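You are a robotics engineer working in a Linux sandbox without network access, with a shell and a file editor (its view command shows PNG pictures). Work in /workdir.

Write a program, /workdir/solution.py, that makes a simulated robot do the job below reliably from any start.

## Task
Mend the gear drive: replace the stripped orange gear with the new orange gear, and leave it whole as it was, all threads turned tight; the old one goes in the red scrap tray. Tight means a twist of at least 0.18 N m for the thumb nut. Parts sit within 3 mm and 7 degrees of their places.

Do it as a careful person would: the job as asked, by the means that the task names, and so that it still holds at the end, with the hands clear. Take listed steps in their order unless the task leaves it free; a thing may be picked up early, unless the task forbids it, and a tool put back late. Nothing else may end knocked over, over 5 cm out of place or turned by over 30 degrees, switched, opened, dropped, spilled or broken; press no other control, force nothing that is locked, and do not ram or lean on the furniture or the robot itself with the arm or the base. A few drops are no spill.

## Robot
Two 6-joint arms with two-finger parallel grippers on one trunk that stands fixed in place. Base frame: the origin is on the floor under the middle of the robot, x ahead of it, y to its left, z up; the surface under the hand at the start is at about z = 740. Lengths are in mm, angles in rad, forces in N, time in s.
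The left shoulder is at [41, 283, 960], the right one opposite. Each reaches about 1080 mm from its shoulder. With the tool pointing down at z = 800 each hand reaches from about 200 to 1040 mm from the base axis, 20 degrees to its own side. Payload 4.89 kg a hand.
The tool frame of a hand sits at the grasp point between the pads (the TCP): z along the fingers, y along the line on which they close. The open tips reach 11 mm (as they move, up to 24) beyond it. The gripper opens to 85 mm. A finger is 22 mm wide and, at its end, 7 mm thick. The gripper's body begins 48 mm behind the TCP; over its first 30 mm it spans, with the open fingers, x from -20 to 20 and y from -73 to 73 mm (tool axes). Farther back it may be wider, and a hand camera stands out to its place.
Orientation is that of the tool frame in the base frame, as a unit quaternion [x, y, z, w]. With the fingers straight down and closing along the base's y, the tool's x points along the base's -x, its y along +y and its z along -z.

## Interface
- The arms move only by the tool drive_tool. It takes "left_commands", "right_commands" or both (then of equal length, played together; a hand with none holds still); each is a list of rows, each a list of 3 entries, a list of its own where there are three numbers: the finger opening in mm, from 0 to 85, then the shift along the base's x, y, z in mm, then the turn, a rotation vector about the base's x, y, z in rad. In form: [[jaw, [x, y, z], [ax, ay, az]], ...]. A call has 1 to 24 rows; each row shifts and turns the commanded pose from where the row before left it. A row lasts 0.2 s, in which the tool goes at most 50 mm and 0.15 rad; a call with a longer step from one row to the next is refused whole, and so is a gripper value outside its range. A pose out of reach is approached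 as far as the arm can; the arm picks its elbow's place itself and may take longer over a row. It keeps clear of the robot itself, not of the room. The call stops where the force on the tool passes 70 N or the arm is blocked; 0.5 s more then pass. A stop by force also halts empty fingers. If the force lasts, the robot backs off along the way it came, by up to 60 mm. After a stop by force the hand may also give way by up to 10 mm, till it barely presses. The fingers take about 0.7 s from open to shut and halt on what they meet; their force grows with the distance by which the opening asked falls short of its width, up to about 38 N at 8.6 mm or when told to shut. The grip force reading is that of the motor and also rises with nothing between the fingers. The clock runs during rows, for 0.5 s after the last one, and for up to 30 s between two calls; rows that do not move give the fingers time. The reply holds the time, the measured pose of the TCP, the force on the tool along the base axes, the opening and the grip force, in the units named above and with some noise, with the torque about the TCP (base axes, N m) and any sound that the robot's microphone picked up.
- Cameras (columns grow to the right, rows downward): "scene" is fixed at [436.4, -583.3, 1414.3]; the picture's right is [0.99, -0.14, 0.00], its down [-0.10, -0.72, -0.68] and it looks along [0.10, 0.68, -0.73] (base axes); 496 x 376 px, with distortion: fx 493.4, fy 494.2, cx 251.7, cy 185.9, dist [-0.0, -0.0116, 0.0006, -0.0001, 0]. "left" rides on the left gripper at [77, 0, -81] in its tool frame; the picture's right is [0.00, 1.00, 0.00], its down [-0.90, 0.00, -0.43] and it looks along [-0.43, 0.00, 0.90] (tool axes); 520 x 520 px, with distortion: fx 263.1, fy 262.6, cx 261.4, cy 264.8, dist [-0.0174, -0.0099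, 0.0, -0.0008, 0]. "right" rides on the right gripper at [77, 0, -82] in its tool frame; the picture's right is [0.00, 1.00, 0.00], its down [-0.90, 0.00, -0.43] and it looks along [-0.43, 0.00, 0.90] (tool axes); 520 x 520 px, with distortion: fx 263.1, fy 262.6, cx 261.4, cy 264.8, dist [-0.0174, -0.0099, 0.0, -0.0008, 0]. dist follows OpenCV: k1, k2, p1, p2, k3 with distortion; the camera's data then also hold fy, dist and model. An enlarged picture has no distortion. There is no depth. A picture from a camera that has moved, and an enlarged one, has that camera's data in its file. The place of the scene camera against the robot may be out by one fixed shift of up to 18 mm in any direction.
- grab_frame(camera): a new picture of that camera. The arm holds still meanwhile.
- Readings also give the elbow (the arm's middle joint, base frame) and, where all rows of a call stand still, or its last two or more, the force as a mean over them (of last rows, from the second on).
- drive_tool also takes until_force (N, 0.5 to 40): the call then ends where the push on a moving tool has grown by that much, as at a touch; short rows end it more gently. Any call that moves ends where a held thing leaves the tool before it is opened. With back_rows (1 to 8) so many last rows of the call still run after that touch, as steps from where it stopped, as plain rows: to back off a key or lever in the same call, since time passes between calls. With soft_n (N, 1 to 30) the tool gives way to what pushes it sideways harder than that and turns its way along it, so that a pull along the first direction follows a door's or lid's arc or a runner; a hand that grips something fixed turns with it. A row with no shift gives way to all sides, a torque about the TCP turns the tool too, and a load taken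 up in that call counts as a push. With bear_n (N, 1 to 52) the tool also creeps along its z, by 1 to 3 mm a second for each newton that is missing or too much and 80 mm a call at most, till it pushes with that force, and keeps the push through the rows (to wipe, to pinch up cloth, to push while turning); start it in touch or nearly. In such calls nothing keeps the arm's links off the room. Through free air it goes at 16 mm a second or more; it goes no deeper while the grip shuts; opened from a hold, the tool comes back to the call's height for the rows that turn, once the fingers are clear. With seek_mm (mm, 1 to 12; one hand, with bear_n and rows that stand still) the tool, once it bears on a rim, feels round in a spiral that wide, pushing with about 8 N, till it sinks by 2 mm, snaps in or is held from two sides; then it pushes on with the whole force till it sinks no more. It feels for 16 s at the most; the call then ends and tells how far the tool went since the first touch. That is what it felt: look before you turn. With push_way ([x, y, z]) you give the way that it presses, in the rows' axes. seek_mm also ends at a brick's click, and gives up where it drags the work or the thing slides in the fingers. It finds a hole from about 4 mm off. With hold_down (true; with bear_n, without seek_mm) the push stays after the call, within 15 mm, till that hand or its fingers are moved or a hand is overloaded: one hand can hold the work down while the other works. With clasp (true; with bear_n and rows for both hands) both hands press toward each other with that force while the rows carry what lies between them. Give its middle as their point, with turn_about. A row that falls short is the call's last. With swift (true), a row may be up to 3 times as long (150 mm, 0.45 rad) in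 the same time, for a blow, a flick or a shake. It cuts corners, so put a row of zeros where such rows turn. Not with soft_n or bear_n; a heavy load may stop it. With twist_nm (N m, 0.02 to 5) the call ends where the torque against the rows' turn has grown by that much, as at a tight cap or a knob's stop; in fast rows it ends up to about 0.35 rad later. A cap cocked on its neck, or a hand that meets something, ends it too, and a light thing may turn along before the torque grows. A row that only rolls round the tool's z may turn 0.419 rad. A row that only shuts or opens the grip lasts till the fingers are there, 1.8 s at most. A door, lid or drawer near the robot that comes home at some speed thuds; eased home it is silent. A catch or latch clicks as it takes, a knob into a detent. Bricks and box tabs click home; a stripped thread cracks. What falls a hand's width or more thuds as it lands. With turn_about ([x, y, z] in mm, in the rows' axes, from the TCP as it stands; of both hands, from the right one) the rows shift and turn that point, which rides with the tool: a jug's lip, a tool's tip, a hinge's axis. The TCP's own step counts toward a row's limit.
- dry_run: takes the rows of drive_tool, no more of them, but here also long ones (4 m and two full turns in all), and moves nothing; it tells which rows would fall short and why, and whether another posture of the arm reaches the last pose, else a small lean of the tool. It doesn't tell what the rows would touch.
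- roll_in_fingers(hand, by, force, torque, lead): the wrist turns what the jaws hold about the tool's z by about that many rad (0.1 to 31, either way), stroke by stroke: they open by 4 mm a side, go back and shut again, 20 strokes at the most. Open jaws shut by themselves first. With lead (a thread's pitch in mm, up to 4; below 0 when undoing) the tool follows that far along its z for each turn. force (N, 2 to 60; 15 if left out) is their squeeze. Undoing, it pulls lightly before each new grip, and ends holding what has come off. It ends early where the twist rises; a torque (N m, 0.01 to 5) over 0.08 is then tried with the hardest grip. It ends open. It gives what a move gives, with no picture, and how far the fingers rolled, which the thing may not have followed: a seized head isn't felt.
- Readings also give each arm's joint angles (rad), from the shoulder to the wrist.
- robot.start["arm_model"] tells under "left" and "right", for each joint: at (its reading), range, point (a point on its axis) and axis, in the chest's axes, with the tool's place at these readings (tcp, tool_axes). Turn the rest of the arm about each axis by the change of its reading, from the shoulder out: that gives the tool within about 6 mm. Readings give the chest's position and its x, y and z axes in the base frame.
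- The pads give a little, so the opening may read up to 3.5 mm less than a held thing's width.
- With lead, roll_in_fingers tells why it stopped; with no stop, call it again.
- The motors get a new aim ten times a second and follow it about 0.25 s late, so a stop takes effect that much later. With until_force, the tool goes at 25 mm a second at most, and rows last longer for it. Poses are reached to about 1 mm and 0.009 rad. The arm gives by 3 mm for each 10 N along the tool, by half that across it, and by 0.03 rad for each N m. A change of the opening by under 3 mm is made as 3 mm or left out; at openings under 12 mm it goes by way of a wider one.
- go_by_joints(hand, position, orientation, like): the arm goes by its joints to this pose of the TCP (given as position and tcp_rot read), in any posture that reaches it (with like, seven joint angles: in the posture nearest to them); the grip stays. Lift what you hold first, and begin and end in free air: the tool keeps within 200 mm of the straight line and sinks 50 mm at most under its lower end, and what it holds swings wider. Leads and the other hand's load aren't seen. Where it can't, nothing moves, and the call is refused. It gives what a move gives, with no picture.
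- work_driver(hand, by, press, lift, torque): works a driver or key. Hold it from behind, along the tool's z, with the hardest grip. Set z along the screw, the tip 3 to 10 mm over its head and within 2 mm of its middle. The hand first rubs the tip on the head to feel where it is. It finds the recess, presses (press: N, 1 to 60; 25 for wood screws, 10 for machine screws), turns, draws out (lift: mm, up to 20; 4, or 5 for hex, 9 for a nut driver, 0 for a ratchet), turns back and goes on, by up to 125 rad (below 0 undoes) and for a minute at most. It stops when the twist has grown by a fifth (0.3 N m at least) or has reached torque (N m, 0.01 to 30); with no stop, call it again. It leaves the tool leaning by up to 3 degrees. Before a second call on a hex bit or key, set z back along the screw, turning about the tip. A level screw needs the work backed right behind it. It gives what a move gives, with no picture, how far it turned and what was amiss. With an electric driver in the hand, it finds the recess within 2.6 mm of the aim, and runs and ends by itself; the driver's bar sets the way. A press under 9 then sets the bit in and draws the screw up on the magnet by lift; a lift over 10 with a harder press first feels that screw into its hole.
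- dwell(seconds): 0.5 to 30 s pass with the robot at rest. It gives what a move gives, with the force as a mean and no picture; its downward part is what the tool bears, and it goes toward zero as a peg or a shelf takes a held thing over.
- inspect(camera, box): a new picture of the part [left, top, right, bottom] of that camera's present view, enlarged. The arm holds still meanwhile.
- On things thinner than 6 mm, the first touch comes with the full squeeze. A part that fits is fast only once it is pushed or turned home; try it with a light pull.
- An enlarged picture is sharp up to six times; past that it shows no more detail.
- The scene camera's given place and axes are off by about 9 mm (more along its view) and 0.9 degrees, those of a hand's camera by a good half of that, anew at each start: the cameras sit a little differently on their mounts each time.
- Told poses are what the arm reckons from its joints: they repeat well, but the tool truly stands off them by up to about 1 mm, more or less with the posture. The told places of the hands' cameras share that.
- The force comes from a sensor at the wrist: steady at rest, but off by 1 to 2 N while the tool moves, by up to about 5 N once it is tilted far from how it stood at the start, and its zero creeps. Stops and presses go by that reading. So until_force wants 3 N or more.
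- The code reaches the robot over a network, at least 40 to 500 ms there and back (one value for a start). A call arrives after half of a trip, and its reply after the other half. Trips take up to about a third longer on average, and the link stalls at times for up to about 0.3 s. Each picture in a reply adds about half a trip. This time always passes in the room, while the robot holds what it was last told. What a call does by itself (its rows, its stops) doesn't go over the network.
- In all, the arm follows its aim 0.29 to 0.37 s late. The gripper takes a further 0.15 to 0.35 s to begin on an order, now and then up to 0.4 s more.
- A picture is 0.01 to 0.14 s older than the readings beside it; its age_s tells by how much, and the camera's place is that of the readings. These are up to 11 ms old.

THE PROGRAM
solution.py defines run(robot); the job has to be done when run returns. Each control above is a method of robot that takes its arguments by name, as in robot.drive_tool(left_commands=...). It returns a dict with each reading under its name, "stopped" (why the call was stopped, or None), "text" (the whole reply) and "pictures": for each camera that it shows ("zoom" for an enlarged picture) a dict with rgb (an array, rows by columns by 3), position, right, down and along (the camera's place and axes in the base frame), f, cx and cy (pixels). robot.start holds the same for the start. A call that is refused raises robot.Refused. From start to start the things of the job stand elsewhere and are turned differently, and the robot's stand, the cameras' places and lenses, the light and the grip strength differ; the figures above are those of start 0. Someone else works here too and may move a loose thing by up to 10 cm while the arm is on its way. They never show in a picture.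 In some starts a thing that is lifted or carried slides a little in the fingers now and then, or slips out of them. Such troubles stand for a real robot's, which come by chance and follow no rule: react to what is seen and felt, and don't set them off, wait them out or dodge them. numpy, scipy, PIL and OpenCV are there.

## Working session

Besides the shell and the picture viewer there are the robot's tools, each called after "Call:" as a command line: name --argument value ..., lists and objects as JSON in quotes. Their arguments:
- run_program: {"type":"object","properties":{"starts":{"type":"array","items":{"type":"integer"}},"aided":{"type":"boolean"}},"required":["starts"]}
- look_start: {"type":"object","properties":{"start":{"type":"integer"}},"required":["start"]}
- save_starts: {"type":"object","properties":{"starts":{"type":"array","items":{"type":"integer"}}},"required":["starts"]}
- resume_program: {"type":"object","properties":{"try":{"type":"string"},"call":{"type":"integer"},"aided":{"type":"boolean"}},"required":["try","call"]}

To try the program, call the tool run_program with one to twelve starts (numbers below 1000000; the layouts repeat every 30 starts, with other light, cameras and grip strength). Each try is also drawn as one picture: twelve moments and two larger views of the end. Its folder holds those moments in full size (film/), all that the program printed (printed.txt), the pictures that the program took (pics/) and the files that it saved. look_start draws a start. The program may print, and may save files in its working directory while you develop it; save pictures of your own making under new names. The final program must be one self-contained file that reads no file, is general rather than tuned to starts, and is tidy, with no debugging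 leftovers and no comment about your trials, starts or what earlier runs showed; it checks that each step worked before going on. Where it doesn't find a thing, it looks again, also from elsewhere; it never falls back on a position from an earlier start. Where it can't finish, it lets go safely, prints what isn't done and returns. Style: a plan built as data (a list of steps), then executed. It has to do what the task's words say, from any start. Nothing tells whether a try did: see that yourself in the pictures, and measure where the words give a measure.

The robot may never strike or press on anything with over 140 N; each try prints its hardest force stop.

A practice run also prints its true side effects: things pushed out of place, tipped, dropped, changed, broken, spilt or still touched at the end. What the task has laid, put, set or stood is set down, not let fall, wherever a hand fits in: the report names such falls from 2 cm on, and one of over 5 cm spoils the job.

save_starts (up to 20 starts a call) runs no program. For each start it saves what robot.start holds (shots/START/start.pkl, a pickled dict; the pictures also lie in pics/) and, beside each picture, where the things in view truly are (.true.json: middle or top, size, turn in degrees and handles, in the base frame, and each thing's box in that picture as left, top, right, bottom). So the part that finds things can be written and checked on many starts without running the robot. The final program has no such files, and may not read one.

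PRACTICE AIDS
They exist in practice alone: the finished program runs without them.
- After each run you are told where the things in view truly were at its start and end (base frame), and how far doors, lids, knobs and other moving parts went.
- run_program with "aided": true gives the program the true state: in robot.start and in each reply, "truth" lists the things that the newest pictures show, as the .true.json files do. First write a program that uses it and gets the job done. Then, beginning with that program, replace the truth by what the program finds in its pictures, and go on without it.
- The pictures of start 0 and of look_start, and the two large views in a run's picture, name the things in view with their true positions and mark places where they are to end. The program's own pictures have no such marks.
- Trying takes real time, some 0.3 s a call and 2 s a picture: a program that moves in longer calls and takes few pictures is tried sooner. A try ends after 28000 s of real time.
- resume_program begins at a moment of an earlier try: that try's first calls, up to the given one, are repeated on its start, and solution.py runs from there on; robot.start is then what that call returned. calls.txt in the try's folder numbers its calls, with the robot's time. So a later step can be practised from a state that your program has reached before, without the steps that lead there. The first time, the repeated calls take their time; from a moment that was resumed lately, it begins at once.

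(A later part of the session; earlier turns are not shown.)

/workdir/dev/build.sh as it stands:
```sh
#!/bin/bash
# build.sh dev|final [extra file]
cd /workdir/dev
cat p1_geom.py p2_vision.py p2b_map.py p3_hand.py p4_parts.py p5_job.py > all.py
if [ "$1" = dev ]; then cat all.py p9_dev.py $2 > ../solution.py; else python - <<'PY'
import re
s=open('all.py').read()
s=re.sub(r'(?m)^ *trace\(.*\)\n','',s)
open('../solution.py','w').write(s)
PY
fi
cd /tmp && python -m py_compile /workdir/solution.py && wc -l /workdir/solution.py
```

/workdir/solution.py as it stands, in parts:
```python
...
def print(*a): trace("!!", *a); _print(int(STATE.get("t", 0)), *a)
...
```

```bash
cd /workdir/dev; sed -n 290,440p p5_job.py
```

```text
            views = self.views_of(kind, guess, reach + 2)
            pose = locate(views, kind, guess, reach, rises, 2 * DEG if kind is STRIP else np.inf)
            if pose is not None:
                self.held = self.hand.pose_in(views[0]).inverse() * pose
                trace("held", self.carried.name, self.held, self.hand.gap)
                return self.holds_squarely()
        self.hand.drive(self.hand.rest(1))
        self.check_hold()
        return False

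    # ---- picking up and putting down

    def holds_squarely(self):
        return self.held.tilt < 25 * DEG and np.linalg.norm(self.held.t[:2]) < 12 and self.held_gap > 0.65 * self.carried.kind.width

    def check_hold(self):
        if self.carried is not None and self.hand.gap < 0.6 * self.held_gap:
            part, self.carried = self.carried, None
            lost = self.hand.pose * self.held
            part.pose = Pose.level(*lost.t[:2], self.floor + part.kind.thickness, lost.yaw)
            raise Trouble(f"the {part.name} has slipped out of the fingers")

    def pick_up(self, part):
        """Grip a part where it has just been seen, and lift it."""
        hand = self.hand
        choices = grasps(part.kind, part.pose, self.ground(part))
        choice = next((choice for choice in choices[:60] if hand.reaches(choice[0], self.carry_height)), None)
        if choice is None:
            raise Trouble(f"the fingers cannot get at the {part.name}")
        grasp, width, hand.jaw = choice
        before = grasp * Pose((0, 0, 17))
        self.travel(before)
        self.lower(hand.pose.t[2] - before.t[2])
        hand.settle(before, part.kind.span if self.on_drive(part) else 0.0)
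        self.lower((hand.pose.t - grasp.t) @ grasp.axes[:, 2], grasp.axes[:, 2])
        hand.grip(0)
        trace("grasp", part.name, grasp, hand.pose, width, hand.gap)
        if not 3 < hand.gap < width + 4:
            hand.grip(choice[2])
            raise Trouble(f"the fingers missed the {part.name}")
        self.carried, self.held, self.held_gap = part, hand.pose.inverse() * part.pose, hand.gap
        if hand.feel(24, 4, force=7):
            hand.drive(hand.rest(2))
            self.check_hold()
            hand.feel(grasp.t[2] - hand.pose.t[2], GENTLE)
            self.release()
            raise Trouble(f"the {part.name} is stuck")
        self.rise()

    def take(self, part):
        """Have a part squarely in the hand. One that lies awkwardly is first laid level on the board."""
        for _ in range(4):
            if self.carried is None:
                self.find(part)
                self.pick_up(part)
            if self.holds_squarely():
                return
            self.put_on_board()
        raise Trouble(f"the {part.name} cannot be gripped squarely")

    def hand_for(self, target, yaw):
        """The hand's pose that brings the carried part to a target, or to an equal one: that nearest to a yaw."""
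        turn = nearest(0.0, self.carried.kind.period, yaw - (target * self.held.inverse()).yaw)
        return target * Pose.level(0, 0, 0, turn) * self.held.inverse()

    def release(self):
        part = self.carried
        part.pose = self.hand.pose * self.held
        self.carried = None
        self.hand.grip(min(OPEN, self.hand.gap + 12))

    def set_down(self, hand, surface):
        """Lower the carried part onto a surface, with the hand in a given pose but for its height, and let go."""
        part = self.carried
        self.travel(hand)
        doubt = 2.5 if self.look_in_hand() else 20.0
        touch = self.hand.pose.t[2] - self.lowest_point() + surface
        self.lower(self.hand.pose.t[2] - touch - doubt - 2)
        touched = self.hand.feel(-2 * doubt - 8, GENTLE, force=4)
        self.hand.drive(self.hand.rest(1))
        self.check_hold()
        trace("set down", part.name, touched, self.hand.pose.t[2] - touch)
        if not touched or self.hand.pose.t[2] > touch + doubt:
            raise Trouble(f"the {part.name} did not come down on a level place")
        self.release()
        part.pose = Pose.level(*part.pose.t[:2], surface + part.kind.thickness, part.pose.yaw)
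        self.rise()

    def free_places(self, kind, near, leave_out=None):
        """Places on the board with room for a part and the fingers round it, the nearest first."""
        taken = self.taken.copy()
        if leave_out is not None:
            taken &= ~self.map.covered_by(leave_out.pose.at(kind.points), 9)
        room = self.map.room(self.board & ~taken & (self.ground(leave_out).heights < self.floor + 1))
        places = self.map.places(room > kind.width / 2 + 31)
        along = turned(self.drive.yaw * UP)[:2, 1]
        for y in np.linspace(-kind.span, kind.span, 9):
            places = places[self.map.read(room, places + y * along) > 30]
        while len(places):
            best = places[np.linalg.norm(places - near[:2], axis=1).argmin()]
            yield best
            places = places[np.linalg.norm(places - best, axis=1) > 30]

    def laying_poses(self, place):
        """Poses of the hand that lay the carried part level on a place, or as nearly as the hand can lean."""
        kind = self.carried.kind
        faces = [held for held in (self.held, kind.flipped(self.held)) if held.axes[2, 2] > -0.3]
        for held in sorted(faces, key=lambda held: -held.axes[2, 2]):
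            axis = np.cross(held.axes[:, 2], UP)
            lean = Pose(axes=turned(unit(axis + 1e-9) * min(np.arccos(held.axes[2, 2].clip(-1, 1)), 42 * DEG)))
            length = (lean * held).axes[:, 1]
            yaws = self.drive.yaw - np.arctan2(-length[0], length[1]) + np.array([-np.pi, 0, np.pi]) if kind is STRIP \
                else np.array([0, -1, 1]) * np.pi / 2
            for yaw in sorted(yaws[np.abs(yaws) < 2.2], key=lambda yaw: abs(yaw - 0.1)):
                hand = Pose.level(0, 0, 0, yaw) * lean
                body = (hand * held).at(kind.points)
                yield Pose(np.r_[place - body[:, :2].mean(axis=0), self.floor - body[:, 2].min()], hand.axes)

    def put_on_board(self):
        """Set the carried part down on the nearest free place that the arm reaches."""
        part = self.carried
        ground = self.ground(part)
        for place in self.free_places(part.kind, self.hand.pose.t, part):
            for hand in self.laying_poses(place):
                points = hand.at(hand_points(self.hand.gap, 6))
                points[:, 2] += max(0.0, self.floor - points[:, 2].min())
                if points[:, 2].argmin() < FINGER_POINTS and (points[:, 2] >= ground(points, 4) - 0.1).all() and \
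                        self.hand.reaches(hand.raised(-10), self.carry_height):
                    self.taken |= self.map.covered_by([place], 10)
                    self.set_down(hand, self.floor)
                    return
        raise Trouble(f"there is no room on the board for the {part.name}")

    # ---- turning a nut

    def nut_top(self, nut):
        """Look at a nut on its stud, between the fingers, and note its pose. Gives its height above the board."""
        for reach, rises in ((5.0, (0.0, 3.0, -3.0)), (10.0, (0.0, 2.0, -2.0, 4.0, -4.0, 6.0, -6.0))):
            pose = locate(self.views_of(NUT, nut.pose, reach + 2), NUT, nut.pose, reach, rises)
            if pose is not None:
                nut.pose = pose
                trace("nut", pose, self.hand.gap)
                return pose.t[2] - self.drive.t[2]
        raise Trouble(f"the {nut.name} cannot be made out on its stud")

    def wind_back(self, nut, direction, height, swing=STROKE):
        """With the fingers open round a nut, turn the wrist back for a stroke in a direction, square to the flats."""
        hand = self.hand
        yaw = nearest(nut.pose.yaw + NUT.closing - np.pi / 2, NUT.period, hand.heading - direction * swing / 2)
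        hand.drive(hand.grip_row(NUT.width + 12) + hand.roll_rows(yaw - hand.yaw, self.floor + height - hand.pose.t[2]))
```

```bash
cd /workdir/dev; cat lab.py cp.py u2.py; ./build.sh dev; ls /workdir/runs | tail -15
```

```text
import re,json,glob,numpy as np,cv2,time
from PIL import Image
from cp import pics
def load(*parts):
    g={'trace':lambda *a:None}
    exec(''.join(open(f'/workdir/dev/{p}').read() for p in parts),g)
    return g
def pose_of(g,txt):
    x,y,z,yaw,lx,ly=map(float,re.match(r'\((\S+) (\S+) (\S+) y(\S+) l(\S+),(\S+)\)',txt).groups())
    D=np.pi/180
    return g['Pose']((x,y,z),g['turned']([lx*D,ly*D,0])@g['turned']([0,0,yaw*D]))
def mount(g,run):
    l=[l for l in open(f'/workdir/runs/{run}/trace.txt') if ' calibrated ' in l][-1]
    m=re.search(r'MOUNT (.*)',l)
    if m:
        v=np.array(json.loads(m[1])); return g['Pose'](v[:3],g['turned'](v[3:]))
    return pose_of(g,l[l.rindex('('):].strip())
def view(g,run,call,m=None):
    f=pics(run)[call]; d=json.load(open(f[:-3]+'json')); d['rgb']=np.array(Image.open(f).convert('RGB'))
    return g['View'](d,m or mount(g,run))
def save(ims,ncol,out='/workdir/dev/t.png'):
    h=max(i.shape[0] for i in ims); w=max(i.shape[1] for i in ims)
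    ims=[np.pad(np.clip(i,0,255).astype(np.uint8),((0,h-i.shape[0]),(0,w-i.shape[1]),(0,0))) for i in ims]
    while len(ims)%ncol: ims.append(np.zeros_like(ims[0]))
    Image.fromarray(np.vstack([np.hstack(ims[i:i+ncol]) for i in range(0,len(ims),ncol)])).save(out)
import sys,glob,subprocess
def pics(run):
    calls=[int(l.split()[0]) for l in open(f'/workdir/runs/{run}/calls.txt') if l.split()[-1]=='inspect']
    fs=sorted(glob.glob(f'/workdir/runs/{run}/pics/*_zoom.png'),key=lambda f:int(f.split('/')[-1].split('_')[0]))
    return dict(zip(calls,fs))
if __name__=='__main__':
    # cp.py ncol size run:call,call ...
    fs=[]
    for a in sys.argv[3:]:
        run,cs=a.split(':'); p=pics(run)
        fs+=[p[int(c)] for c in cs.split(',')]
    subprocess.run(['python','/workdir/dev/tile.py','/workdir/dev/t.png',sys.argv[1],sys.argv[2],*fs])
from lab import *
g=load('p1_geom.py','p2_vision.py','p2b_map.py','p3_hand.py','p4_parts.py'); globals().update({k:v for k,v in g.items() if k[0]!='_'})
def fmt(x): return "(%.1f %.1f %.1f y%.1f l%.1f,%.1f)" % (*x.t, x.yaw / DEG, *(x.lean[:2] / DEG))
def draw(v,kind,pose):
    im=v.rgb.clip(0,255).astype(np.uint8).copy()
    e=outline_seen(kind.edges,pose.inverse().at(v.camera.t)); s=v.camera.inverse().at(pose.at(e[:,0]))
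    for u in v.focal*s[:,:2]/s[:,2:]+v.centre: cv2.circle(im,(int(round(u[0])),int(round(u[1]))),1,(255,0,255),-1)
    return im
if __name__=='__main__':
    run='017_start33'; floor=747.4
    drive=Pose.level(489.8,-9.6,floor,0.3*DEG)
    cm=ColourMap(view(g,run,343),floor,2.0); board,taken=cm.board()
    G=Ground(cm,board,floor)
    for b in drive_blocks(): G.add_block(drive.at(b))
    G.add_block(drive.at(NEW_GEAR.points+[0,ORANGE_PEG,GEAR_TOP]))
    P=pics(run); print([c for c in P if 380<c<395])
    views=[view(g,run,c) for c in (354,355,357,358,360,361,374,375)]
    chance=np.random.default_rng(0)
    t=time.time(); places,axes=tumbles(STRIP,Pose.level(490,-10,750),G,chance); print(time.time()-t)
    score,pose=hunt(views,STRIP,places,axes,chance); print(time.time()-t,score,fmt(pose))
    pose,support,_=fit(views,lambda eye:outline_seen(STRIP.edges,eye),pose,[2,2,2,.1,.1,.1]); print(support,fmt(pose))
    pose=STRIP.face_up(pose)
    t=time.time(); gs=grasps(STRIP,pose,G); print(time.time()-t,len(gs))
    for h,w,o in gs[:5]: print(fmt(h),w,o)
    save([draw(v,STRIP,pose) for v in views[:3]],3)
1544 /workdir/solution.py
013_start4
014_start12
015_start12
016_start31
016_start34
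017_start30
017_start32
017_start33
017_start35
017_start36
017_start37
017_start38
017_start39
017_start42
017_start50
```

```bash
cd /workdir; python -m pyflakes solution.py 2>&1 | head; python - <<'E'
import time
t=time.time()
import solution
print(time.time()-t)
E
rm -f trace.txt
```

```text
python3.13: No module named pyflakes
0.5220143795013428
```

Call:
run_program --starts '[36,42]'

```text
start 36: the program ran to its end; ended at 1617 s after 1317 calls; force stops 0; side effects: none; picture: runs/018_start36/film.png
truly, at the start (base frame, mm): small green gear middle [440.0, 37.0, 782.0], turned -70.0 degrees; new orange gear middle [383.0, -225.0, 752.0], turned -56.0 degrees; large blue gear middle [440.0, -57.0, 782.0], turned -90.0 degrees; wooden strip middle [440.0, -10.0, 792.0], turned -90.0 degrees; thumb nut middle [440.0, 82.0, 802.0], turned -90.0 degrees; thumb nut middle [440.0, -102.0, 802.0], turned -90.0 degrees; stripped orange gear middle [440.0, -6.0, 782.0], turned -90.0 degrees; red scrap tray top [445.0, 225.0, 752.0], turned -90.0 degrees; yellow painting t-shirt middle [605.0, 521.0, 775.0], its own corners (two of the hem, then the upper outer ends) [[610.0, 602.0, 742.0], [628.0, 526.0, 741.0], [507.0, 505.0, 741.0], [678.0, 582.0, 743.0]], the middle of its top edge [552.0, 429.0, 742.0], 17% lying open; red scrap tray middle [445.0, 225.0, 760.0], turned -90.0 degrees; gear drive leaflet middle [739.0, 43.0, 873.0], turned -92.0 degrees; folded red t-shirt middle [610.0, -553.0, 771.0], turned -89.0 degrees; drive base middle [440.0, -10.0, 777.0], turned -90.0 degrees; folded blue t-shirt middle [618.0, -548.0, 750.0], turned -91.0 degrees; black work board middle [405.0, -10.0, 747.0], turned -90.0 degrees
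truly, at the end (base frame, mm): small green gear middle [441.0, 36.0, 782.0], turned -71.0 degrees; new orange gear middle [440.0, -6.0, 782.0], turned -1.0 degrees; large blue gear middle [439.0, -57.0, 782.0], turned -92.0 degrees; wooden strip middle [440.0, -11.0, 792.0], turned -91.0 degrees; thumb nut middle [441.0, 82.0, 802.0], turned 168.0 degrees; thumb nut middle [453.0, -174.0, 755.0], turned -96.0 degrees; stripped orange gear middle [447.0, 225.0, 756.0], turned -180.0 degrees; red scrap tray top [445.0, 225.0, 752.0], turned -90.0 degrees; drive base middle [440.0, -10.0, 777.0], turned -91.0 degrees; black work board middle [405.0, -10.0, 747.0], turned -90.0 degrees; red scrap tray middle [445.0, 225.0, 760.0], turned -90.0 degrees; yellow painting t-shirt middle [605.0, 521.0, 775.0], its own corners (two of the hem, then the upper outer ends) [[610.0, 602.0, 742.0], [628.0, 526.0, 741.0], [507.0, 505.0, 741.0], [678.0, 582.0, 743.0]], the middle of its top edge [552.0, 429.0, 742.0], 17% lying open; gear drive leaflet middle [739.0, 43.0, 873.0], turned -92.0 degrees
777 Trouble while trying to tighten the second nut: the second nut does not get tight
944 Trouble while trying to tighten the second nut: the second nut does not get tight
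1109 Trouble while trying to tighten the second nut: the second nut does not get tight
1277 Trouble while trying to tighten the second nut: the second nut does not get tight
1443 Trouble while trying to tighten the second nut: the second nut does not get tight
1609 Trouble while trying to tighten the second nut: the second nut does not get tight
1616 Not done: tighten the second nut; put the first nut on its stud; screw the first nut down; tighten the first nut; check that the drive is whole; check that the stripped gear lies in the tray; draw the hand clear

start 42: the program ran to its end; ended at 1593 s after 1344 calls; force stops 0; side effects: none; picture: runs/018_start42/film.png
truly, at the start (base frame, mm): small green gear middle [440.0, -113.0, 782.0], turned -70.0 degrees; new orange gear middle [320.0, -362.0, 752.0], turned 160.0 degrees; large blue gear middle [440.0, -206.0, 782.0], turned -90.0 degrees; wooden strip middle [440.0, -160.0, 792.0], turned -90.0 degrees; thumb nut middle [440.0, -68.0, 802.0], turned -90.0 degrees; thumb nut middle [440.0, -252.0, 802.0], turned -90.0 degrees; stripped orange gear middle [440.0, -155.0, 782.0], turned -90.0 degrees; red scrap tray top [445.0, 75.0, 752.0], turned -90.0 degrees; red scrap tray middle [445.0, 75.0, 760.0], turned -90.0 degrees; gear drive leaflet middle [736.0, -70.0, 873.0], turned -92.0 degrees; drive base middle [440.0, -160.0, 777.0], turned -90.0 degrees; black work board middle [405.0, -160.0, 747.0], turned -90.0 degrees; folded red t-shirt middle [610.0, -703.0, 771.0], turned -89.0 degrees; folded blue t-shirt middle [619.0, -698.0, 750.0], turned -91.0 degrees; yellow painting t-shirt middle [605.0, 371.0, 775.0], its own corners (two of the hem, then the upper outer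 ends) [[609.0, 452.0, 742.0], [628.0, 376.0, 741.0], [507.0, 355.0, 741.0], [678.0, 432.0, 743.0]], the middle of its top edge [552.0, 279.0, 742.0], 17% lying open
truly, at the end (base frame, mm): small green gear middle [441.0, -113.0, 782.0], turned -71.0 degrees; new orange gear middle [440.0, -156.0, 782.0], turned -91.0 degrees; large blue gear middle [439.0, -206.0, 782.0], turned -91.0 degrees; wooden strip middle [439.0, -160.0, 792.0], turned -91.0 degrees; thumb nut middle [440.0, -68.0, 802.0], turned 145.0 degrees; thumb nut middle [451.0, -325.0, 755.0], turned -107.0 degrees; stripped orange gear middle [447.0, 75.0, 756.0], turned 180.0 degrees; red scrap tray top [445.0, 75.0, 752.0], turned -90.0 degrees; drive base middle [439.0, -160.0, 777.0], turned -90.0 degrees; black work board middle [405.0, -160.0, 747.0], turned -90.0 degrees; red scrap tray middle [445.0, 75.0, 760.0], turned -90.0 degrees; yellow painting t-shirt middle [605.0, 371.0, 775.0], its own corners (two of the hem, then the upper outer ends) [[609.0, 452.0, 742.0], [628.0, 376.0, 741.0], [507.0, 355.0, 741.0], [678.0, 432.0, 743.0]], the middle of its top edge [552.0, 279.0, 742.0], 17% lying open; gear drive leaflet middle [736.0, -70.0, 873.0], turned -92.0 degrees
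750 Trouble while trying to tighten the second nut: the second nut does not get tight
920 Trouble while trying to tighten the second nut: the second nut does not get tight
1084 Trouble while trying to tighten the second nut: the second nut does not get tight
1246 Trouble while trying to tighten the second nut: the second nut does not get tight
1416 Trouble while trying to tighten the second nut: the second nut does not get tight
1586 Trouble while trying to tighten the second nut: the second nut does not get tight
1592 Not done: tighten the second nut; put the first nut on its stud; screw the first nut down; tighten the first nut; check that the drive is whole; check that the stripped gear lies in the tray; draw the hand clear
```

```bash
cd /workdir/runs; head -150 018_start36/trace.txt | cut -c1-200
```

```text
0 0 step move the left hand out of the way
3 8 step find the new gear
5 9 survey drive (459.9 -12.8 748.0 y0.0 l0.0,0.0) tray (455.9 212.5 772.0 y88.8 l0.0,0.0)
7 11 survey drive (459.9 -12.8 748.0 y0.0 l0.0,0.0) tray (451.6 214.3 772.0 y90.0 l0.0,0.0)
16 13 search new gear 0.62 (385.0 -222.0 757.0 y1.7 l0.0,0.0)
18 18 locate new 0.87 0.99 (385.4 -228.4 749.7 y3.1 l0.1,-0.5)
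18 18 looks 0.00 0.03
18 18 step feel the height of the board
22 29   stop: row 13 : the force on the tool changed by as much as [-0.1, 0.9, 0.9] [-0.13, -0.04, 0.0] [340.8, -283.9, 771.4]
22 29 floor 747.93
23 30 step calibrate the hand's camera
25 33 locate new 0.85 0.98 (385.3 -228.5 749.4 y3.1 l0.2,-0.5)
25 33 looks 0.00 0.03
27 36 locate new 0.83 0.97 (387.3 -227.8 750.2 y3.1 l0.1,-0.4)
29 39 locate new 0.90 0.98 (386.8 -228.4 749.9 y3.1 l0.2,-0.6)
31 42 locate new 0.84 0.98 (384.3 -227.8 748.8 y3.1 l0.2,-0.7)
33 46 locate new 0.90 1.00 (386.1 -223.3 749.5 y3.1 l0.4,0.1)
35 51 locate new 0.85 0.98 (385.6 -228.2 749.5 y3.1 l0.1,-0.5)
37 55 locate new 0.85 0.99 (380.5 -227.3 749.0 y3.1 l-0.6,-0.3)
37 55 calibrated (383.4 -225.6 756.9 y4.0 l0.0,-0.0) 0.92 MOUNT [2.2871881459443832, 3.9583766939218266, -8.106907084673939, 0.012777359998179583, 0.002959580398586538, -0.015164293077971156]
37 55 step measure the drive
39 59 survey drive (454.1 -11.2 747.9 y0.0 l0.0,0.0) tray (445.8 219.1 771.9 y90.0 l0.0,0.0)
41 61 survey drive (454.1 -11.2 747.9 y0.0 l0.0,0.0) tray (444.9 220.6 771.9 y90.0 l0.0,0.0)
45 64 drive gear 13 0.56
45 64 drive gear 9 0.46
45 64 drive (440.5 -10.4 747.9 y-0.1 l-0.0,0.0) 0.90
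49 66 drive gear 13 0.52
49 66 drive gear 9 0.41
49 66 drive (440.7 -10.5 747.9 y-0.0 l0.0,0.0) 0.79
49 66 step unscrew the first nut
51 68 locate nut 0.78 0.94 (440.7 -102.5 810.1 y0.2 l0.1,-0.1)
51 68 looks 1.00 0.56
58 80 locate nut 0.68 0.90 (440.5 -102.1 810.6 y-71.6 l0.0,-0.1)
58 80 nut (440.5 -102.1 810.6 y-71.6 l0.0,-0.1) 27.20
62 90 locate nut 0.72 0.89 (440.6 -102.2 811.4 y-144.1 l0.0,-0.0)
62 90 nut (440.6 -102.2 811.4 y-144.1 l0.0,-0.0) 27.20
66 99 locate nut 0.76 0.93 (440.8 -102.3 812.2 y144.7 l0.1,-0.2)
66 99 nut (440.8 -102.3 812.2 y144.7 l0.1,-0.2) 28.00
70 108 locate nut 0.73 0.88 (440.7 -102.5 813.3 y72.4 l-0.0,-0.1)
70 108 nut (440.7 -102.5 813.3 y72.4 l-0.0,-0.1) 26.00
74 117 locate nut 0.78 0.91 (441.0 -102.3 814.0 y0.2 l0.1,-0.4)
74 117 nut (441.0 -102.3 814.0 y0.2 l0.1,-0.4) 28.00
78 126 locate nut 0.76 0.89 (440.9 -102.2 814.6 y-71.6 l0.1,-0.2)
78 126 nut (440.9 -102.2 814.6 y-71.6 l0.1,-0.2) 27.20
82 134 locate nut 0.79 0.89 (441.0 -102.5 815.4 y-143.9 l-0.0,-0.1)
82 134 nut (441.0 -102.5 815.4 y-143.9 l-0.0,-0.1) 27.20
86 144 locate nut 0.73 0.96 (441.2 -102.5 816.9 y144.3 l0.1,-0.1)
86 144 nut (441.2 -102.5 816.9 y144.3 l0.1,-0.1) 28.00
90 152 locate nut 0.73 0.90 (441.0 -102.4 816.9 y72.3 l0.2,-0.2)
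90 152 nut (441.0 -102.4 816.9 y72.3 l0.2,-0.2) 26.00
94 161 locate nut 0.79 0.97 (441.0 -102.3 816.8 y0.4 l-0.1,-0.4)
94 161 nut (441.0 -102.3 816.8 y0.4 l-0.1,-0.4) 28.00
96 163 locate nut 0.75 0.97 (441.1 -102.3 816.0 y-0.1 l0.0,-0.3)
96 163 nut (441.1 -102.3 816.0 y-0.1 l0.0,-0.3) 41.50
97 164 step lay the first nut aside
100 171 survey drive (440.7 -10.5 747.9 y-0.0 l0.0,0.0) tray (444.8 220.0 771.9 y90.0 l0.0,0.0)
102 174 locate nut 0.78 0.95 (441.7 -102.5 816.0 y-0.2 l-0.0,-0.1)
102 174 looks 1.00 0.63
108 182 grasp first nut (441.7 -102.5 827.4 y4.4 l0.0,0.0) (442.0 -102.5 827.7 y4.6 l0.1,-0.1) 27.11 28.00
112 185 locate nut 0.84 0.95 (453.7 -174.4 839.4 y-5.1 l-0.2,0.0)
112 185 held first nut (-0.6 0.0 -11.9 y-5.2 l-0.3,0.3) 28.00
114 192   stop: row 6 : the force on the tool changed by as much as  [-0.1, 0.5, 1.0] [-0.07, 0.0, 0.01] [455.0, -174.4, 774.7]
115 193 set down first nut True -0.16
119 198 locate nut 0.83 0.95 (454.4 -174.3 763.4 y-5.6 l-0.3,-0.1)
119 198 looks 1.00 0.39
119 198 step unscrew the second nut
121 200 locate nut 0.76 0.91 (440.1 81.6 810.1 y0.2 l0.1,-0.1)
121 200 looks 1.00 0.59
131 217 locate nut 0.74 0.95 (439.8 81.6 810.7 y-71.7 l0.0,-0.1)
131 217 nut (439.8 81.6 810.7 y-71.7 l0.0,-0.1) 27.20
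135 226 locate nut 0.76 0.92 (439.7 81.6 811.4 y-143.6 l-0.1,-0.1)
135 226 nut (439.7 81.6 811.4 y-143.6 l-0.1,-0.1) 27.20
139 234 locate nut 0.80 0.96 (439.7 81.6 812.3 y144.6 l0.1,-0.2)
139 234 nut (439.7 81.6 812.3 y144.6 l0.1,-0.2) 28.00
143 243 locate nut 0.73 0.92 (439.9 81.7 813.1 y72.6 l0.0,-0.3)
143 243 nut (439.9 81.7 813.1 y72.6 l0.0,-0.3) 26.00
147 252 locate nut 0.81 0.95 (439.9 81.7 813.8 y0.8 l-0.0,-0.2)
147 252 nut (439.9 81.7 813.8 y0.8 l-0.0,-0.2) 28.00
151 261 locate nut 0.79 0.92 (439.8 81.5 814.6 y-71.2 l-0.0,-0.2)
151 261 nut (439.8 81.5 814.6 y-71.2 l-0.0,-0.2) 27.20
155 270 locate nut 0.82 0.91 (439.8 81.8 815.5 y-143.3 l-0.0,0.0)
155 270 nut (439.8 81.8 815.5 y-143.3 l-0.0,0.0) 27.20
159 279 locate nut 0.77 0.98 (439.7 81.6 816.5 y144.7 l-0.1,-0.1)
159 279 nut (439.7 81.6 816.5 y144.7 l-0.1,-0.1) 28.00
163 288 locate nut 0.74 0.93 (439.7 81.8 816.7 y72.5 l0.0,-0.3)
163 288 nut (439.7 81.8 816.7 y72.5 l0.0,-0.3) 26.00
167 297 locate nut 0.83 0.96 (439.9 81.7 817.2 y0.6 l-0.1,-0.3)
167 297 nut (439.9 81.7 817.2 y0.6 l-0.1,-0.3) 28.00
169 298 locate nut 0.79 0.96 (439.8 81.8 815.5 y0.1 l0.2,-0.1)
169 298 nut (439.8 81.8 815.5 y0.1 l0.2,-0.1) 41.50
170 300 step lay the second nut aside
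173 306 survey drive (440.7 -10.5 747.9 y-0.0 l0.0,0.0) tray (445.0 220.6 771.9 y90.0 l0.0,0.0)
175 309 locate nut 0.86 0.98 (440.4 81.4 816.0 y-0.0 l0.0,-0.2)
175 309 looks 1.00 0.59
180 315 grasp second nut (440.7 81.4 826.9 y4.3 l0.0,0.0) (440.5 81.7 826.6 y4.5 l-0.1,0.1) 27.11 28.00
184 319 locate nut 0.88 0.97 (365.9 128.6 839.6 y-4.3 l0.4,-0.3)
184 319 held second nut (-0.1 0.0 -11.2 y-4.3 l0.0,-0.3) 28.00
186 326   stop: row 7 : the force on the tool changed by as much as  [0.4, 0.1, 0.8] [-0.02, 0.05, 0.0] [366.0, 128.9, 773.8]
187 327 set down second nut True -0.45
191 332 locate nut 0.75 0.90 (365.6 129.0 763.4 y-4.5 l-0.3,-0.1)
191 332 looks 1.00 0.39
191 332 step lay the strip aside
193 335 survey drive (440.7 -10.5 747.9 y-0.0 l0.0,0.0) tray (444.7 220.8 771.9 y90.0 l0.0,0.0)
196 338 locate strip 0.77 0.84 (440.5 -10.6 795.0 y0.4 l-0.1,-0.8)
196 338 looks 0.05 0.24
203 350 grasp strip (440.7 -33.6 812.4 y90.4 l0.0,-0.0) (441.6 -33.7 812.6 y90.5 l0.2,0.2) 20.00 20.00
210 365   stop: row 21 : the force on the tool changed by as much as [0.2, 0.3, 1.5] [-0.04, 0.01, 0.01] [345.1, -57.7, 772.0]
211 366 set down strip True -0.34
216 372 locate strip 0.85 0.93 (345.6 -34.3 753.0 y0.0 l-0.1,-1.4)
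216 372 looks 0.00 0.37
216 372 step put the stripped gear in the scrap tray
218 376 locate old 0.50 0.80 (440.7 -6.4 787.1 y0.3 l-0.0,0.3)
218 376 looks 0.00 0.36
229 396 grasp old gear (440.8 -6.4 796.2 y90.3 l0.0,-0.0) (441.2 -6.7 796.8 y90.0 l0.2,0.1) 54.96 54.80
233 402 tray (446.0 224.7 771.9 y90.0 l0.0,0.0)
235 404 locate old 0.56 0.77 (447.3 224.5 840.2 y-89.5 l-1.2,-0.2)
235 404 held old gear (1.3 0.1 -10.1 y-89.6 l-1.2,0.4) 54.80
237 411   stop: row 8 : the force on the tool changed by as much as  [0.3, 0.1, 1.2] [-0.01, 0.05, 0.0] [445.9, 224.7, 771.6]
238 412 set down old gear True -0.66
242 416 locate old 0.57 0.77 (447.0 224.5 760.7 y-89.6 l0.0,0.1)
242 416 looks 0.00 0.35
244 418 tray (446.5 224.4 771.9 y90.0 l0.0,0.0)
244 418 step put the new gear on its peg
246 422 locate new 0.83 0.98 (383.4 -225.7 757.5 y4.0 l-0.1,0.2)
246 422 looks 0.00 0.04
252 433 grasp new gear (383.6 -225.7 769.4 y19.0 l0.0,0.0) (383.1 -225.6 769.6 y19.3 l0.1,0.2) 53.09 53.50
258 439 drive gear 13 0.71
258 439 drive gear 9 0.82
258 439 drive (440.9 -10.5 747.7 y0.3 l-0.0,0.0) 0.87
261 445 locate new 0.69 0.91 (441.2 -5.9 813.4 y60.2 l0.6,1.1)
261 445 held new gear (0.5 -0.1 -12.0 y-15.3 l1.1,-0.4) 53.50
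264 450 settled (440.2 -6.3 819.3 y75.2 l-0.9,-1.0) (440.5 -6.5 798.7 y75.5 l-0.7,-1.0)
265 453   stop: row 13 : the force on the tool changed by as much as [0.1, 0.5, 1.4] [-0.1, 0.0, 0.0] [439.9, -6.2, 798.3]
266 453 locate new 0.75 0.91 (440.5 -6.2 786.7 y59.9 l-0.4,0.1)
266 453 held new gear (0.5 -0.1 -11.8 y-15.3 l1.2,-0.3) 53.50
266 453 proud new gear -0.25 (439.9 -6.2 798.3 y75.2 l-0.9,-1.0) (440.5 -6.5 798.7 y75.5 l-0.7,-1.0)
272 459 drive gear 13 0.74
272 459 drive gear 9 0.84
272 459 drive (440.8 -10.6 747.9 y0.3 l-0.0,0.0) 0.89
272 459 locate new 0.83 0.95 (440.5 -6.6 787.2 y-0.1 l-0.1,0.3)
272 459 fitted new gear (-0.3 -0.3 0.3 y-0.3 l-0.1,0.3)
272 459 step put the strip back
275 462 locate strip 0.85 0.93 (345.4 -34.4 752.9 y-0.0 l-0.2,-1.4)
275 462 looks 0.00 0.35
286 483 grasp strip (345.4 -34.5 773.3 y90.0 l0.0,-0.0) (345.4 -34.2 772.5 y90.2 l-0.2,-0.2) 20.00 20.00
292 490 drive gear 13 0.69
292 490 drive gear 9 0.83
292 490 drive (440.9 -10.7 747.8 y0.3 l-0.0,0.0) 0.84
296 496 locate strip 0.74 0.68 (441.3 -9.9 819.0 y0.1 l-0.1,-0.5)
296 496 held strip (0.1 -0.1 -19.6 y-90.1 l-0.4,0.0) 20.00
```

```bash
cd /workdir/runs; grep -n "tighten the second" 018_start36/trace.txt | head -3; awk '/step tighten the second/{f=1} f' 018_start36/trace.txt | head -60 | cut -c1-200;  awk '/step tighten the second/{f=1} f' 018_start42/trace.txt | head -40 | cut -c1-200
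```

```text
195:370 621 step tighten the second nut
250:520 777 !! Trouble while trying to tighten the second nut: the second nut does not get tight
251:523 782 step tighten the second nut
370 621 step tighten the second nut
372 622 locate nut 0.86 0.92 (440.8 81.3 810.2 y-4.1 l-0.1,-0.1)
372 622 nut (440.8 81.3 810.2 y-4.1 l-0.1,-0.1) 38.80
377 632   stop: row 14 : the torque grew by the amount asked; the co [-1.1, -0.2, 0.0] [-0.02, 0.09, -0.24] [441.1, 81.1, 822.0]
380 636 proof -0.11 0.01 26.00 42.82
383 639 proof -0.11 0.01 26.00 40.35
386 642 proof -0.14 0.01 26.00 38.07
389 645 proof -0.14 0.01 26.00 35.86
392 648 proof -0.15 0.01 26.00 33.72
395 651 proof -0.16 0.01 26.00 31.32
397 652 locate nut 0.86 0.95 (441.5 81.3 810.1 y-0.4 l-0.1,-0.0)
397 652 nut (441.5 81.3 810.1 y-0.4 l-0.1,-0.0) 38.80
402 658   stop: row 2 : the torque grew by the amount asked; the com [-1.7, -0.6, 1.1] [0.03, 0.03, -0.37] [440.9, 81.2, 822.0]
405 661 proof -0.23 -0.01 26.00 74.15
408 664 proof -0.22 -0.01 26.00 72.02
411 667 proof -0.23 -0.01 26.00 69.80
414 670 proof -0.24 -0.01 26.00 67.73
417 673 proof -0.27 -0.01 26.00 65.35
420 676 proof -0.26 -0.01 26.00 63.18
422 677 locate nut 0.83 0.94 (441.3 81.4 810.0 y-12.5 l-0.2,-0.1)
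422 677 nut (441.3 81.4 810.0 y-12.5 l-0.2,-0.1) 39.20
427 683   stop: row 2 : the torque grew by the amount asked; the com [-1.4, -0.1, 0.8] [-0.07, 0.06, -0.25] [441.1, 81.4, 822.0]
430 686 proof -0.27 -0.01 26.00 62.26
433 689 proof -0.28 -0.01 26.00 60.16
436 692 proof -0.32 -0.01 26.00 58.00
439 695 proof -0.35 -0.01 26.00 55.69
442 698 proof -0.34 -0.01 26.50 53.59
445 701 proof -0.37 -0.01 26.50 50.93
447 703 locate nut 0.82 0.94 (441.7 81.3 809.8 y-23.7 l-0.1,-0.0)
447 703 nut (441.7 81.3 809.8 y-23.7 l-0.1,-0.0) 38.00
452 708   stop: row 3 : the torque grew by the amount asked; the com [-0.3, -0.4, 0.6] [-0.01, 0.1, -0.21] [441.4, 81.8, 822.1]
455 711 proof -0.28 0.00 26.00 51.59
458 714 proof -0.40 0.00 26.50 49.29
461 718 proof -0.36 0.00 26.50 47.18
464 720 proof -0.30 0.00 26.80 44.52
467 724 proof -0.34 0.00 26.80 42.45
470 727 proof -0.33 0.00 27.20 40.13
472 728 locate nut 0.86 0.93 (441.5 81.4 809.8 y-28.9 l-0.1,-0.0)
472 728 nut (441.5 81.4 809.8 y-28.9 l-0.1,-0.0) 38.80
477 734   stop: row 2 : the torque grew by the amount asked; the com [-0.4, 0.5, 0.1] [-0.03, 0.06, -0.09] [441.4, 82.1, 822.1]
480 737 proof -0.32 0.00 27.20 82.13
483 740 proof -0.34 0.00 27.50 79.61
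486 743 proof -0.29 0.00 27.50 77.41
489 746 proof -0.29 0.00 27.50 75.05
492 749 proof -0.28 0.00 28.00 72.75
495 752 proof -0.28 0.00 28.00 70.21
497 753 locate nut 0.84 0.94 (441.5 81.3 810.1 y-32.2 l-0.1,0.0)
497 753 nut (441.5 81.3 810.1 y-32.2 l-0.1,0.0) 38.80
502 759   stop: row 2 : the torque grew by the amount asked; the com [0.2, -0.2, 0.4] [0.02, 0.08, -0.09] [441.4, 82.3, 822.1]
505 762 proof -0.35 0.00 27.20 79.45
508 765 proof -0.33 0.00 27.20 77.02
511 768 proof -0.33 0.00 27.50 74.73
514 771 proof -0.33 0.00 27.50 72.27
517 774 proof -0.29 0.00 27.50 70.05
520 777 proof -0.28 0.00 28.00 67.57
520 777 !! Trouble while trying to tighten the second nut: the second nut does not get tight
523 782 step tighten the second nut
525 785 locate nut 0.79 0.94 (441.4 81.2 810.2 y-35.7 l-0.0,0.0)
525 785 looks 1.00 0.56
531 793 locate nut 0.76 0.96 (441.3 81.4 810.2 y-35.9 l-0.2,0.0)
381 600 step tighten the second nut
383 602 locate nut 0.84 0.98 (439.3 -68.6 810.0 y-55.9 l0.0,0.0)
383 602 nut (439.3 -68.6 810.0 y-55.9 l0.0,0.0) 38.90
388 608   stop: row 3 : the torque grew by the amount asked; the com [-1.2, 0.9, 0.1] [-0.09, -0.05, -0.13] [440.0, -68.0, 822.3]
391 611 proof -0.15 -0.01 26.00 50.93
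394 614 proof -0.10 -0.01 26.00 48.93
397 617 proof -0.13 -0.01 26.00 46.52
400 620 proof -0.17 -0.01 26.00 44.52
403 623 proof -0.16 -0.01 26.00 42.09
406 626 proof -0.21 -0.01 26.00 39.77
408 627 locate nut 0.88 0.98 (440.4 -68.2 810.0 y-72.4 l0.1,0.0)
408 627 nut (440.4 -68.2 810.0 y-72.4 l0.1,0.0) 39.20
413 633   stop: row 2 : the torque grew by the amount asked; the com [-2.5, 0.5, 1.1] [-0.08, 0.0, -0.35] [440.1, -68.1, 821.6]
416 636 proof -0.19 -0.02 26.00 38.17
419 639 proof -0.19 -0.02 26.00 35.75
422 642 proof -0.21 -0.02 26.00 33.61
425 645 proof -0.24 -0.02 26.00 31.32
428 648 proof -0.27 -0.02 26.00 29.07
431 651 proof -0.27 -0.02 26.00 26.93
433 652 locate nut 0.85 0.99 (440.8 -67.9 809.9 y-84.9 l0.1,0.0)
433 652 nut (440.8 -67.9 809.9 y-84.9 l0.1,0.0) 39.20
438 658   stop: row 2 : the torque grew by the amount asked; the com [-1.4, -0.1, 0.6] [-0.08, -0.12, -0.12] [440.9, -67.7, 822.6]
441 661 proof -0.26 -0.01 27.20 62.42
444 664 proof -0.25 -0.01 27.20 60.10
447 667 proof -0.24 -0.01 27.70 57.64
450 670 proof -0.24 -0.01 27.70 55.44
453 673 proof -0.25 -0.01 27.70 52.87
456 676 proof -0.22 -0.01 28.00 50.67
458 677 locate nut 0.88 0.97 (440.9 -68.2 809.8 y-89.4 l0.1,0.0)
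458 677 nut (440.9 -68.2 809.8 y-89.4 l0.1,0.0) 38.90
463 683   stop: row 2 : the torque grew by the amount asked; the com [-0.2, 0.6, 0.0] [-0.06, -0.02, -0.11] [441.1, -67.2, 822.6]
466 686 proof -0.28 -0.03 27.20 57.90
469 689 proof -0.30 -0.03 27.70 55.44
472 692 proof -0.27 -0.03 27.70 53.23
475 694 proof -0.28 -0.03 27.70 50.82
478 698 proof -0.27 -0.03 27.70 48.57
481 700 proof -0.24 -0.03 28.00 46.16
483 702 locate nut 0.85 0.99 (440.6 -68.0 809.7 y-93.4 l0.1,0.0)
483 702 nut (440.6 -68.0 809.7 y-93.4 l0.1,0.0) 38.90
488 708   stop: row 2 : the torque grew by the amount asked; the com [-0.9, 0.9, 0.4] [-0.07, -0.07, -0.13] [440.7, -67.3, 822.5]
```

```bash
cd /workdir/runs/018_start36; ls; sed -n 370,385p calls.txt | cut -c1-300; grep -n "stop:.*torque" trace.txt | head -8 | cut -c1-220; sed -n 150,196p trace.txt | cut -c1-170; grep -h "torque grew" ../017_start3[02]/trace.txt | cut -c1-200
```

```text
calls.txt
film
film.png
pics
printed.txt
solution.py
trace.txt
370 620.9 s inspect
371 622.4 s drive_tool
372 622.4 s inspect
373 623.9 s drive_tool
374 625.0 s dwell
375 626.0 s dwell
376 627.5 s drive_tool
377 632.5 s drive_tool
378 633.4 s drive_tool
379 634.5 s dwell
380 635.5 s dwell
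381 636.5 s drive_tool
382 637.5 s dwell
383 638.6 s dwell
384 639.5 s drive_tool
385 640.5 s dwell
192:369 621   stop: row 9 : the torque grew by the amount asked; the com [-0.5, 0.1, 1.3] [-0.06, 0.07, -0.09] [440.9, 81.3, 821.2]
198:377 632   stop: row 14 : the torque grew by the amount asked; the co [-1.1, -0.2, 0.0] [-0.02, 0.09, -0.24] [441.1, 81.1, 822.0]
207:402 658   stop: row 2 : the torque grew by the amount asked; the com [-1.7, -0.6, 1.1] [0.03, 0.03, -0.37] [440.9, 81.2, 822.0]
216:427 683   stop: row 2 : the torque grew by the amount asked; the com [-1.4, -0.1, 0.8] [-0.07, 0.06, -0.25] [441.1, 81.4, 822.0]
225:452 708   stop: row 3 : the torque grew by the amount asked; the com [-0.3, -0.4, 0.6] [-0.01, 0.1, -0.21] [441.4, 81.8, 822.1]
234:477 734   stop: row 2 : the torque grew by the amount asked; the com [-0.4, 0.5, 0.1] [-0.03, 0.06, -0.09] [441.4, 82.1, 822.1]
243:502 759   stop: row 2 : the torque grew by the amount asked; the com [0.2, -0.2, 0.4] [0.02, 0.08, -0.09] [441.4, 82.3, 822.1]
256:536 800   stop: row 2 : the torque grew by the amount asked; the com [0.0, 0.2, 0.7] [-0.01, 0.07, -0.1] [441.2, 81.1, 822.1]
296 496 held strip (0.1 -0.1 -19.6 y-90.1 l-0.4,0.0) 20.00
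299 501 settled (441.2 -10.6 833.9 y90.3 l-0.0,0.2) (440.9 -10.8 814.4 y90.4 l0.0,0.4)
300 504   stop: row 12 : the force on the tool changed by as much as [0.6, 0.0, 1.1] [0.02, 0.09, 0.0] [441.0, -10.5, 814.2]
302 504 locate strip 0.77 0.70 (441.4 -10.4 794.8 y0.3 l-0.5,-0.2)
302 504 held strip (0.3 -0.0 -19.6 y-90.0 l-0.4,0.4) 20.00
302 504 proud strip -0.15 (441.0 -10.5 814.2 y90.3 l-0.0,0.2) (440.9 -10.8 814.4 y90.4 l0.0,0.4)
308 511 drive gear 13 0.51
308 511 drive gear 9 0.43
308 511 drive (440.9 -10.6 748.0 y0.2 l-0.0,-0.0) 0.83
308 511 locate strip 0.78 0.86 (441.4 -10.9 795.0 y0.2 l-0.2,-0.9)
308 511 fitted strip (0.4 -0.3 0.0 y-0.0 l-0.2,-0.9)
308 511 step put the second nut on its stud
310 514 locate nut 0.79 0.89 (365.7 129.0 763.5 y-4.4 l-0.3,-0.0)
310 514 looks 1.00 0.38
315 524 grasp second nut (365.9 128.9 774.4 y0.2 l0.0,0.0) (365.8 129.1 774.8 y0.1 l0.1,0.0) 27.11 28.00
321 530 drive gear 13 0.50
321 530 drive gear 9 0.41
321 530 drive (441.1 -10.6 748.0 y0.3 l-0.0,-0.0) 0.81
324 533 locate nut 0.82 0.95 (440.5 81.0 830.2 y-0.7 l2.3,-0.2)
324 533 held second nut (-0.2 -0.3 -11.6 y-5.3 l2.1,0.1) 28.00
327 538 settled (440.6 81.9 836.4 y5.2 l-1.9,-0.3) (440.8 82.1 827.4 y5.6 l-2.0,-0.3)
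328 540   stop: row 7 : the force on the tool changed by as much as  [0.7, 0.3, 0.8] [-0.1, 0.1, 0.02] [441.0, 82.1, 827.3]
329 540 locate nut 0.83 0.99 (440.9 81.5 816.0 y0.2 l-0.0,-0.2)
329 540 held second nut (-0.1 -0.2 -11.7 y-5.1 l2.0,-0.1) 28.00
329 540 proud second nut -0.20 (441.0 82.1 827.3 y5.2 l-1.9,-0.3) (440.8 82.1 827.4 y5.6 l-2.0,-0.3)
330 542 step screw the second nut down
338 550 locate nut 0.84 0.99 (440.8 81.2 815.8 y0.0 l-0.1,-0.0)
338 550 nut (440.8 81.2 815.8 y0.0 l-0.1,-0.0) 40.00
342 558 locate nut 0.89 0.95 (440.8 81.1 815.0 y72.3 l0.1,-0.1)
342 558 nut (440.8 81.1 815.0 y72.3 l0.1,-0.1) 27.50
346 568 locate nut 0.78 0.90 (440.5 81.1 814.1 y143.8 l0.0,-0.2)
346 568 nut (440.5 81.1 814.1 y143.8 l0.0,-0.2) 26.00
350 578 locate nut 0.91 0.94 (440.8 81.1 813.6 y-144.4 l0.1,-0.0)
350 578 nut (440.8 81.1 813.6 y-144.4 l0.1,-0.0) 27.50
354 586 locate nut 0.81 0.91 (440.8 81.0 812.5 y-72.1 l0.1,-0.1)
354 586 nut (440.8 81.0 812.5 y-72.1 l0.1,-0.1) 27.20
358 595 locate nut 0.86 0.92 (440.5 81.2 811.9 y-0.0 l-0.2,-0.0)
358 595 nut (440.5 81.2 811.9 y-0.0 l-0.2,-0.0) 27.20
362 604 locate nut 0.70 0.95 (440.6 80.9 811.1 y72.0 l0.1,-0.2)
362 604 nut (440.6 80.9 811.1 y72.0 l0.1,-0.2) 28.00
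366 613 locate nut 0.69 0.82 (440.9 81.0 810.5 y143.8 l0.1,-0.1)
366 613 nut (440.9 81.0 810.5 y143.8 l0.1,-0.1) 26.00
369 621   stop: row 9 : the torque grew by the amount asked; the com [-0.5, 0.1, 1.3] [-0.06, 0.07, -0.09] [440.9, 81.3, 821.2]
370 621 locate nut 0.85 0.89 (440.9 81.2 810.2 y-4.3 l-0.1,-0.0)
370 621 nut (440.9 81.2 810.2 y-4.3 l-0.1,-0.0) 28.00
370 621 step tighten the second nut
372 622 locate nut 0.86 0.92 (440.8 81.3 810.2 y-4.1 l-0.1,-0.1)
356 578   stop: row 9 : the torque grew by the amount asked; the com [0.2, 1.2, 0.2] [-0.03, 0.08, -0.19] [538.9, 32.1, 821.2]
362 586   stop: row 5 : the torque grew by the amount asked; the com [-0.2, 0.4, -0.3] [-0.03, 0.06, -0.09] [539.8, 31.7, 821.8]
363 586 tighten stopped in row 5 (right hand): the torque grew by the amount asked; the commanded pose is now the measured one 10.00 62.00
422 695   stop: row 9 : the torque grew by the amount asked; the com [1.6, -0.3, 0.0] [0.06, 0.08, -0.06] [540.5, -151.7, 821.7]
428 704   stop: row 12 : the torque grew by the amount asked; the co [0.4, -0.1, 0.6] [0.01, 0.03, 0.01] [539.8, -151.9, 821.8]
429 704 tighten stopped in row 12 (right hand): the torque grew by the amount asked; the commanded pose is now the measured one 23.75 62.23
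367 593   stop: row 9 : the torque grew by the amount asked; the com [1.1, -0.5, 0.7] [-0.04, 0.14, -0.04] [539.3, 32.7, 822.0]
373 603   stop: row 15 : the torque grew by the amount asked; the co [-1.8, -0.3, 0.6] [-0.02, 0.05, -0.27] [539.3, 32.7, 822.0]
374 603 tighten stopped in row 15 (right hand): the torque grew by the amount asked; the commanded pose is now the measured one 29.50 61.97
435 715   stop: row 9 : the torque grew by the amount asked; the com [-0.3, -0.4, 0.9] [-0.03, 0.0, 0.0] [539.1, -151.7, 821.5]
441 721   stop: row 7 : the torque grew by the amount asked; the com [1.6, 0.5, 1.0] [0.02, -0.04, -0.33] [539.3, -151.6, 821.8]
442 721 tighten stopped in row 7 (right hand): the torque grew by the amount asked; the commanded pose is now the measured one 10.39 61.71
```

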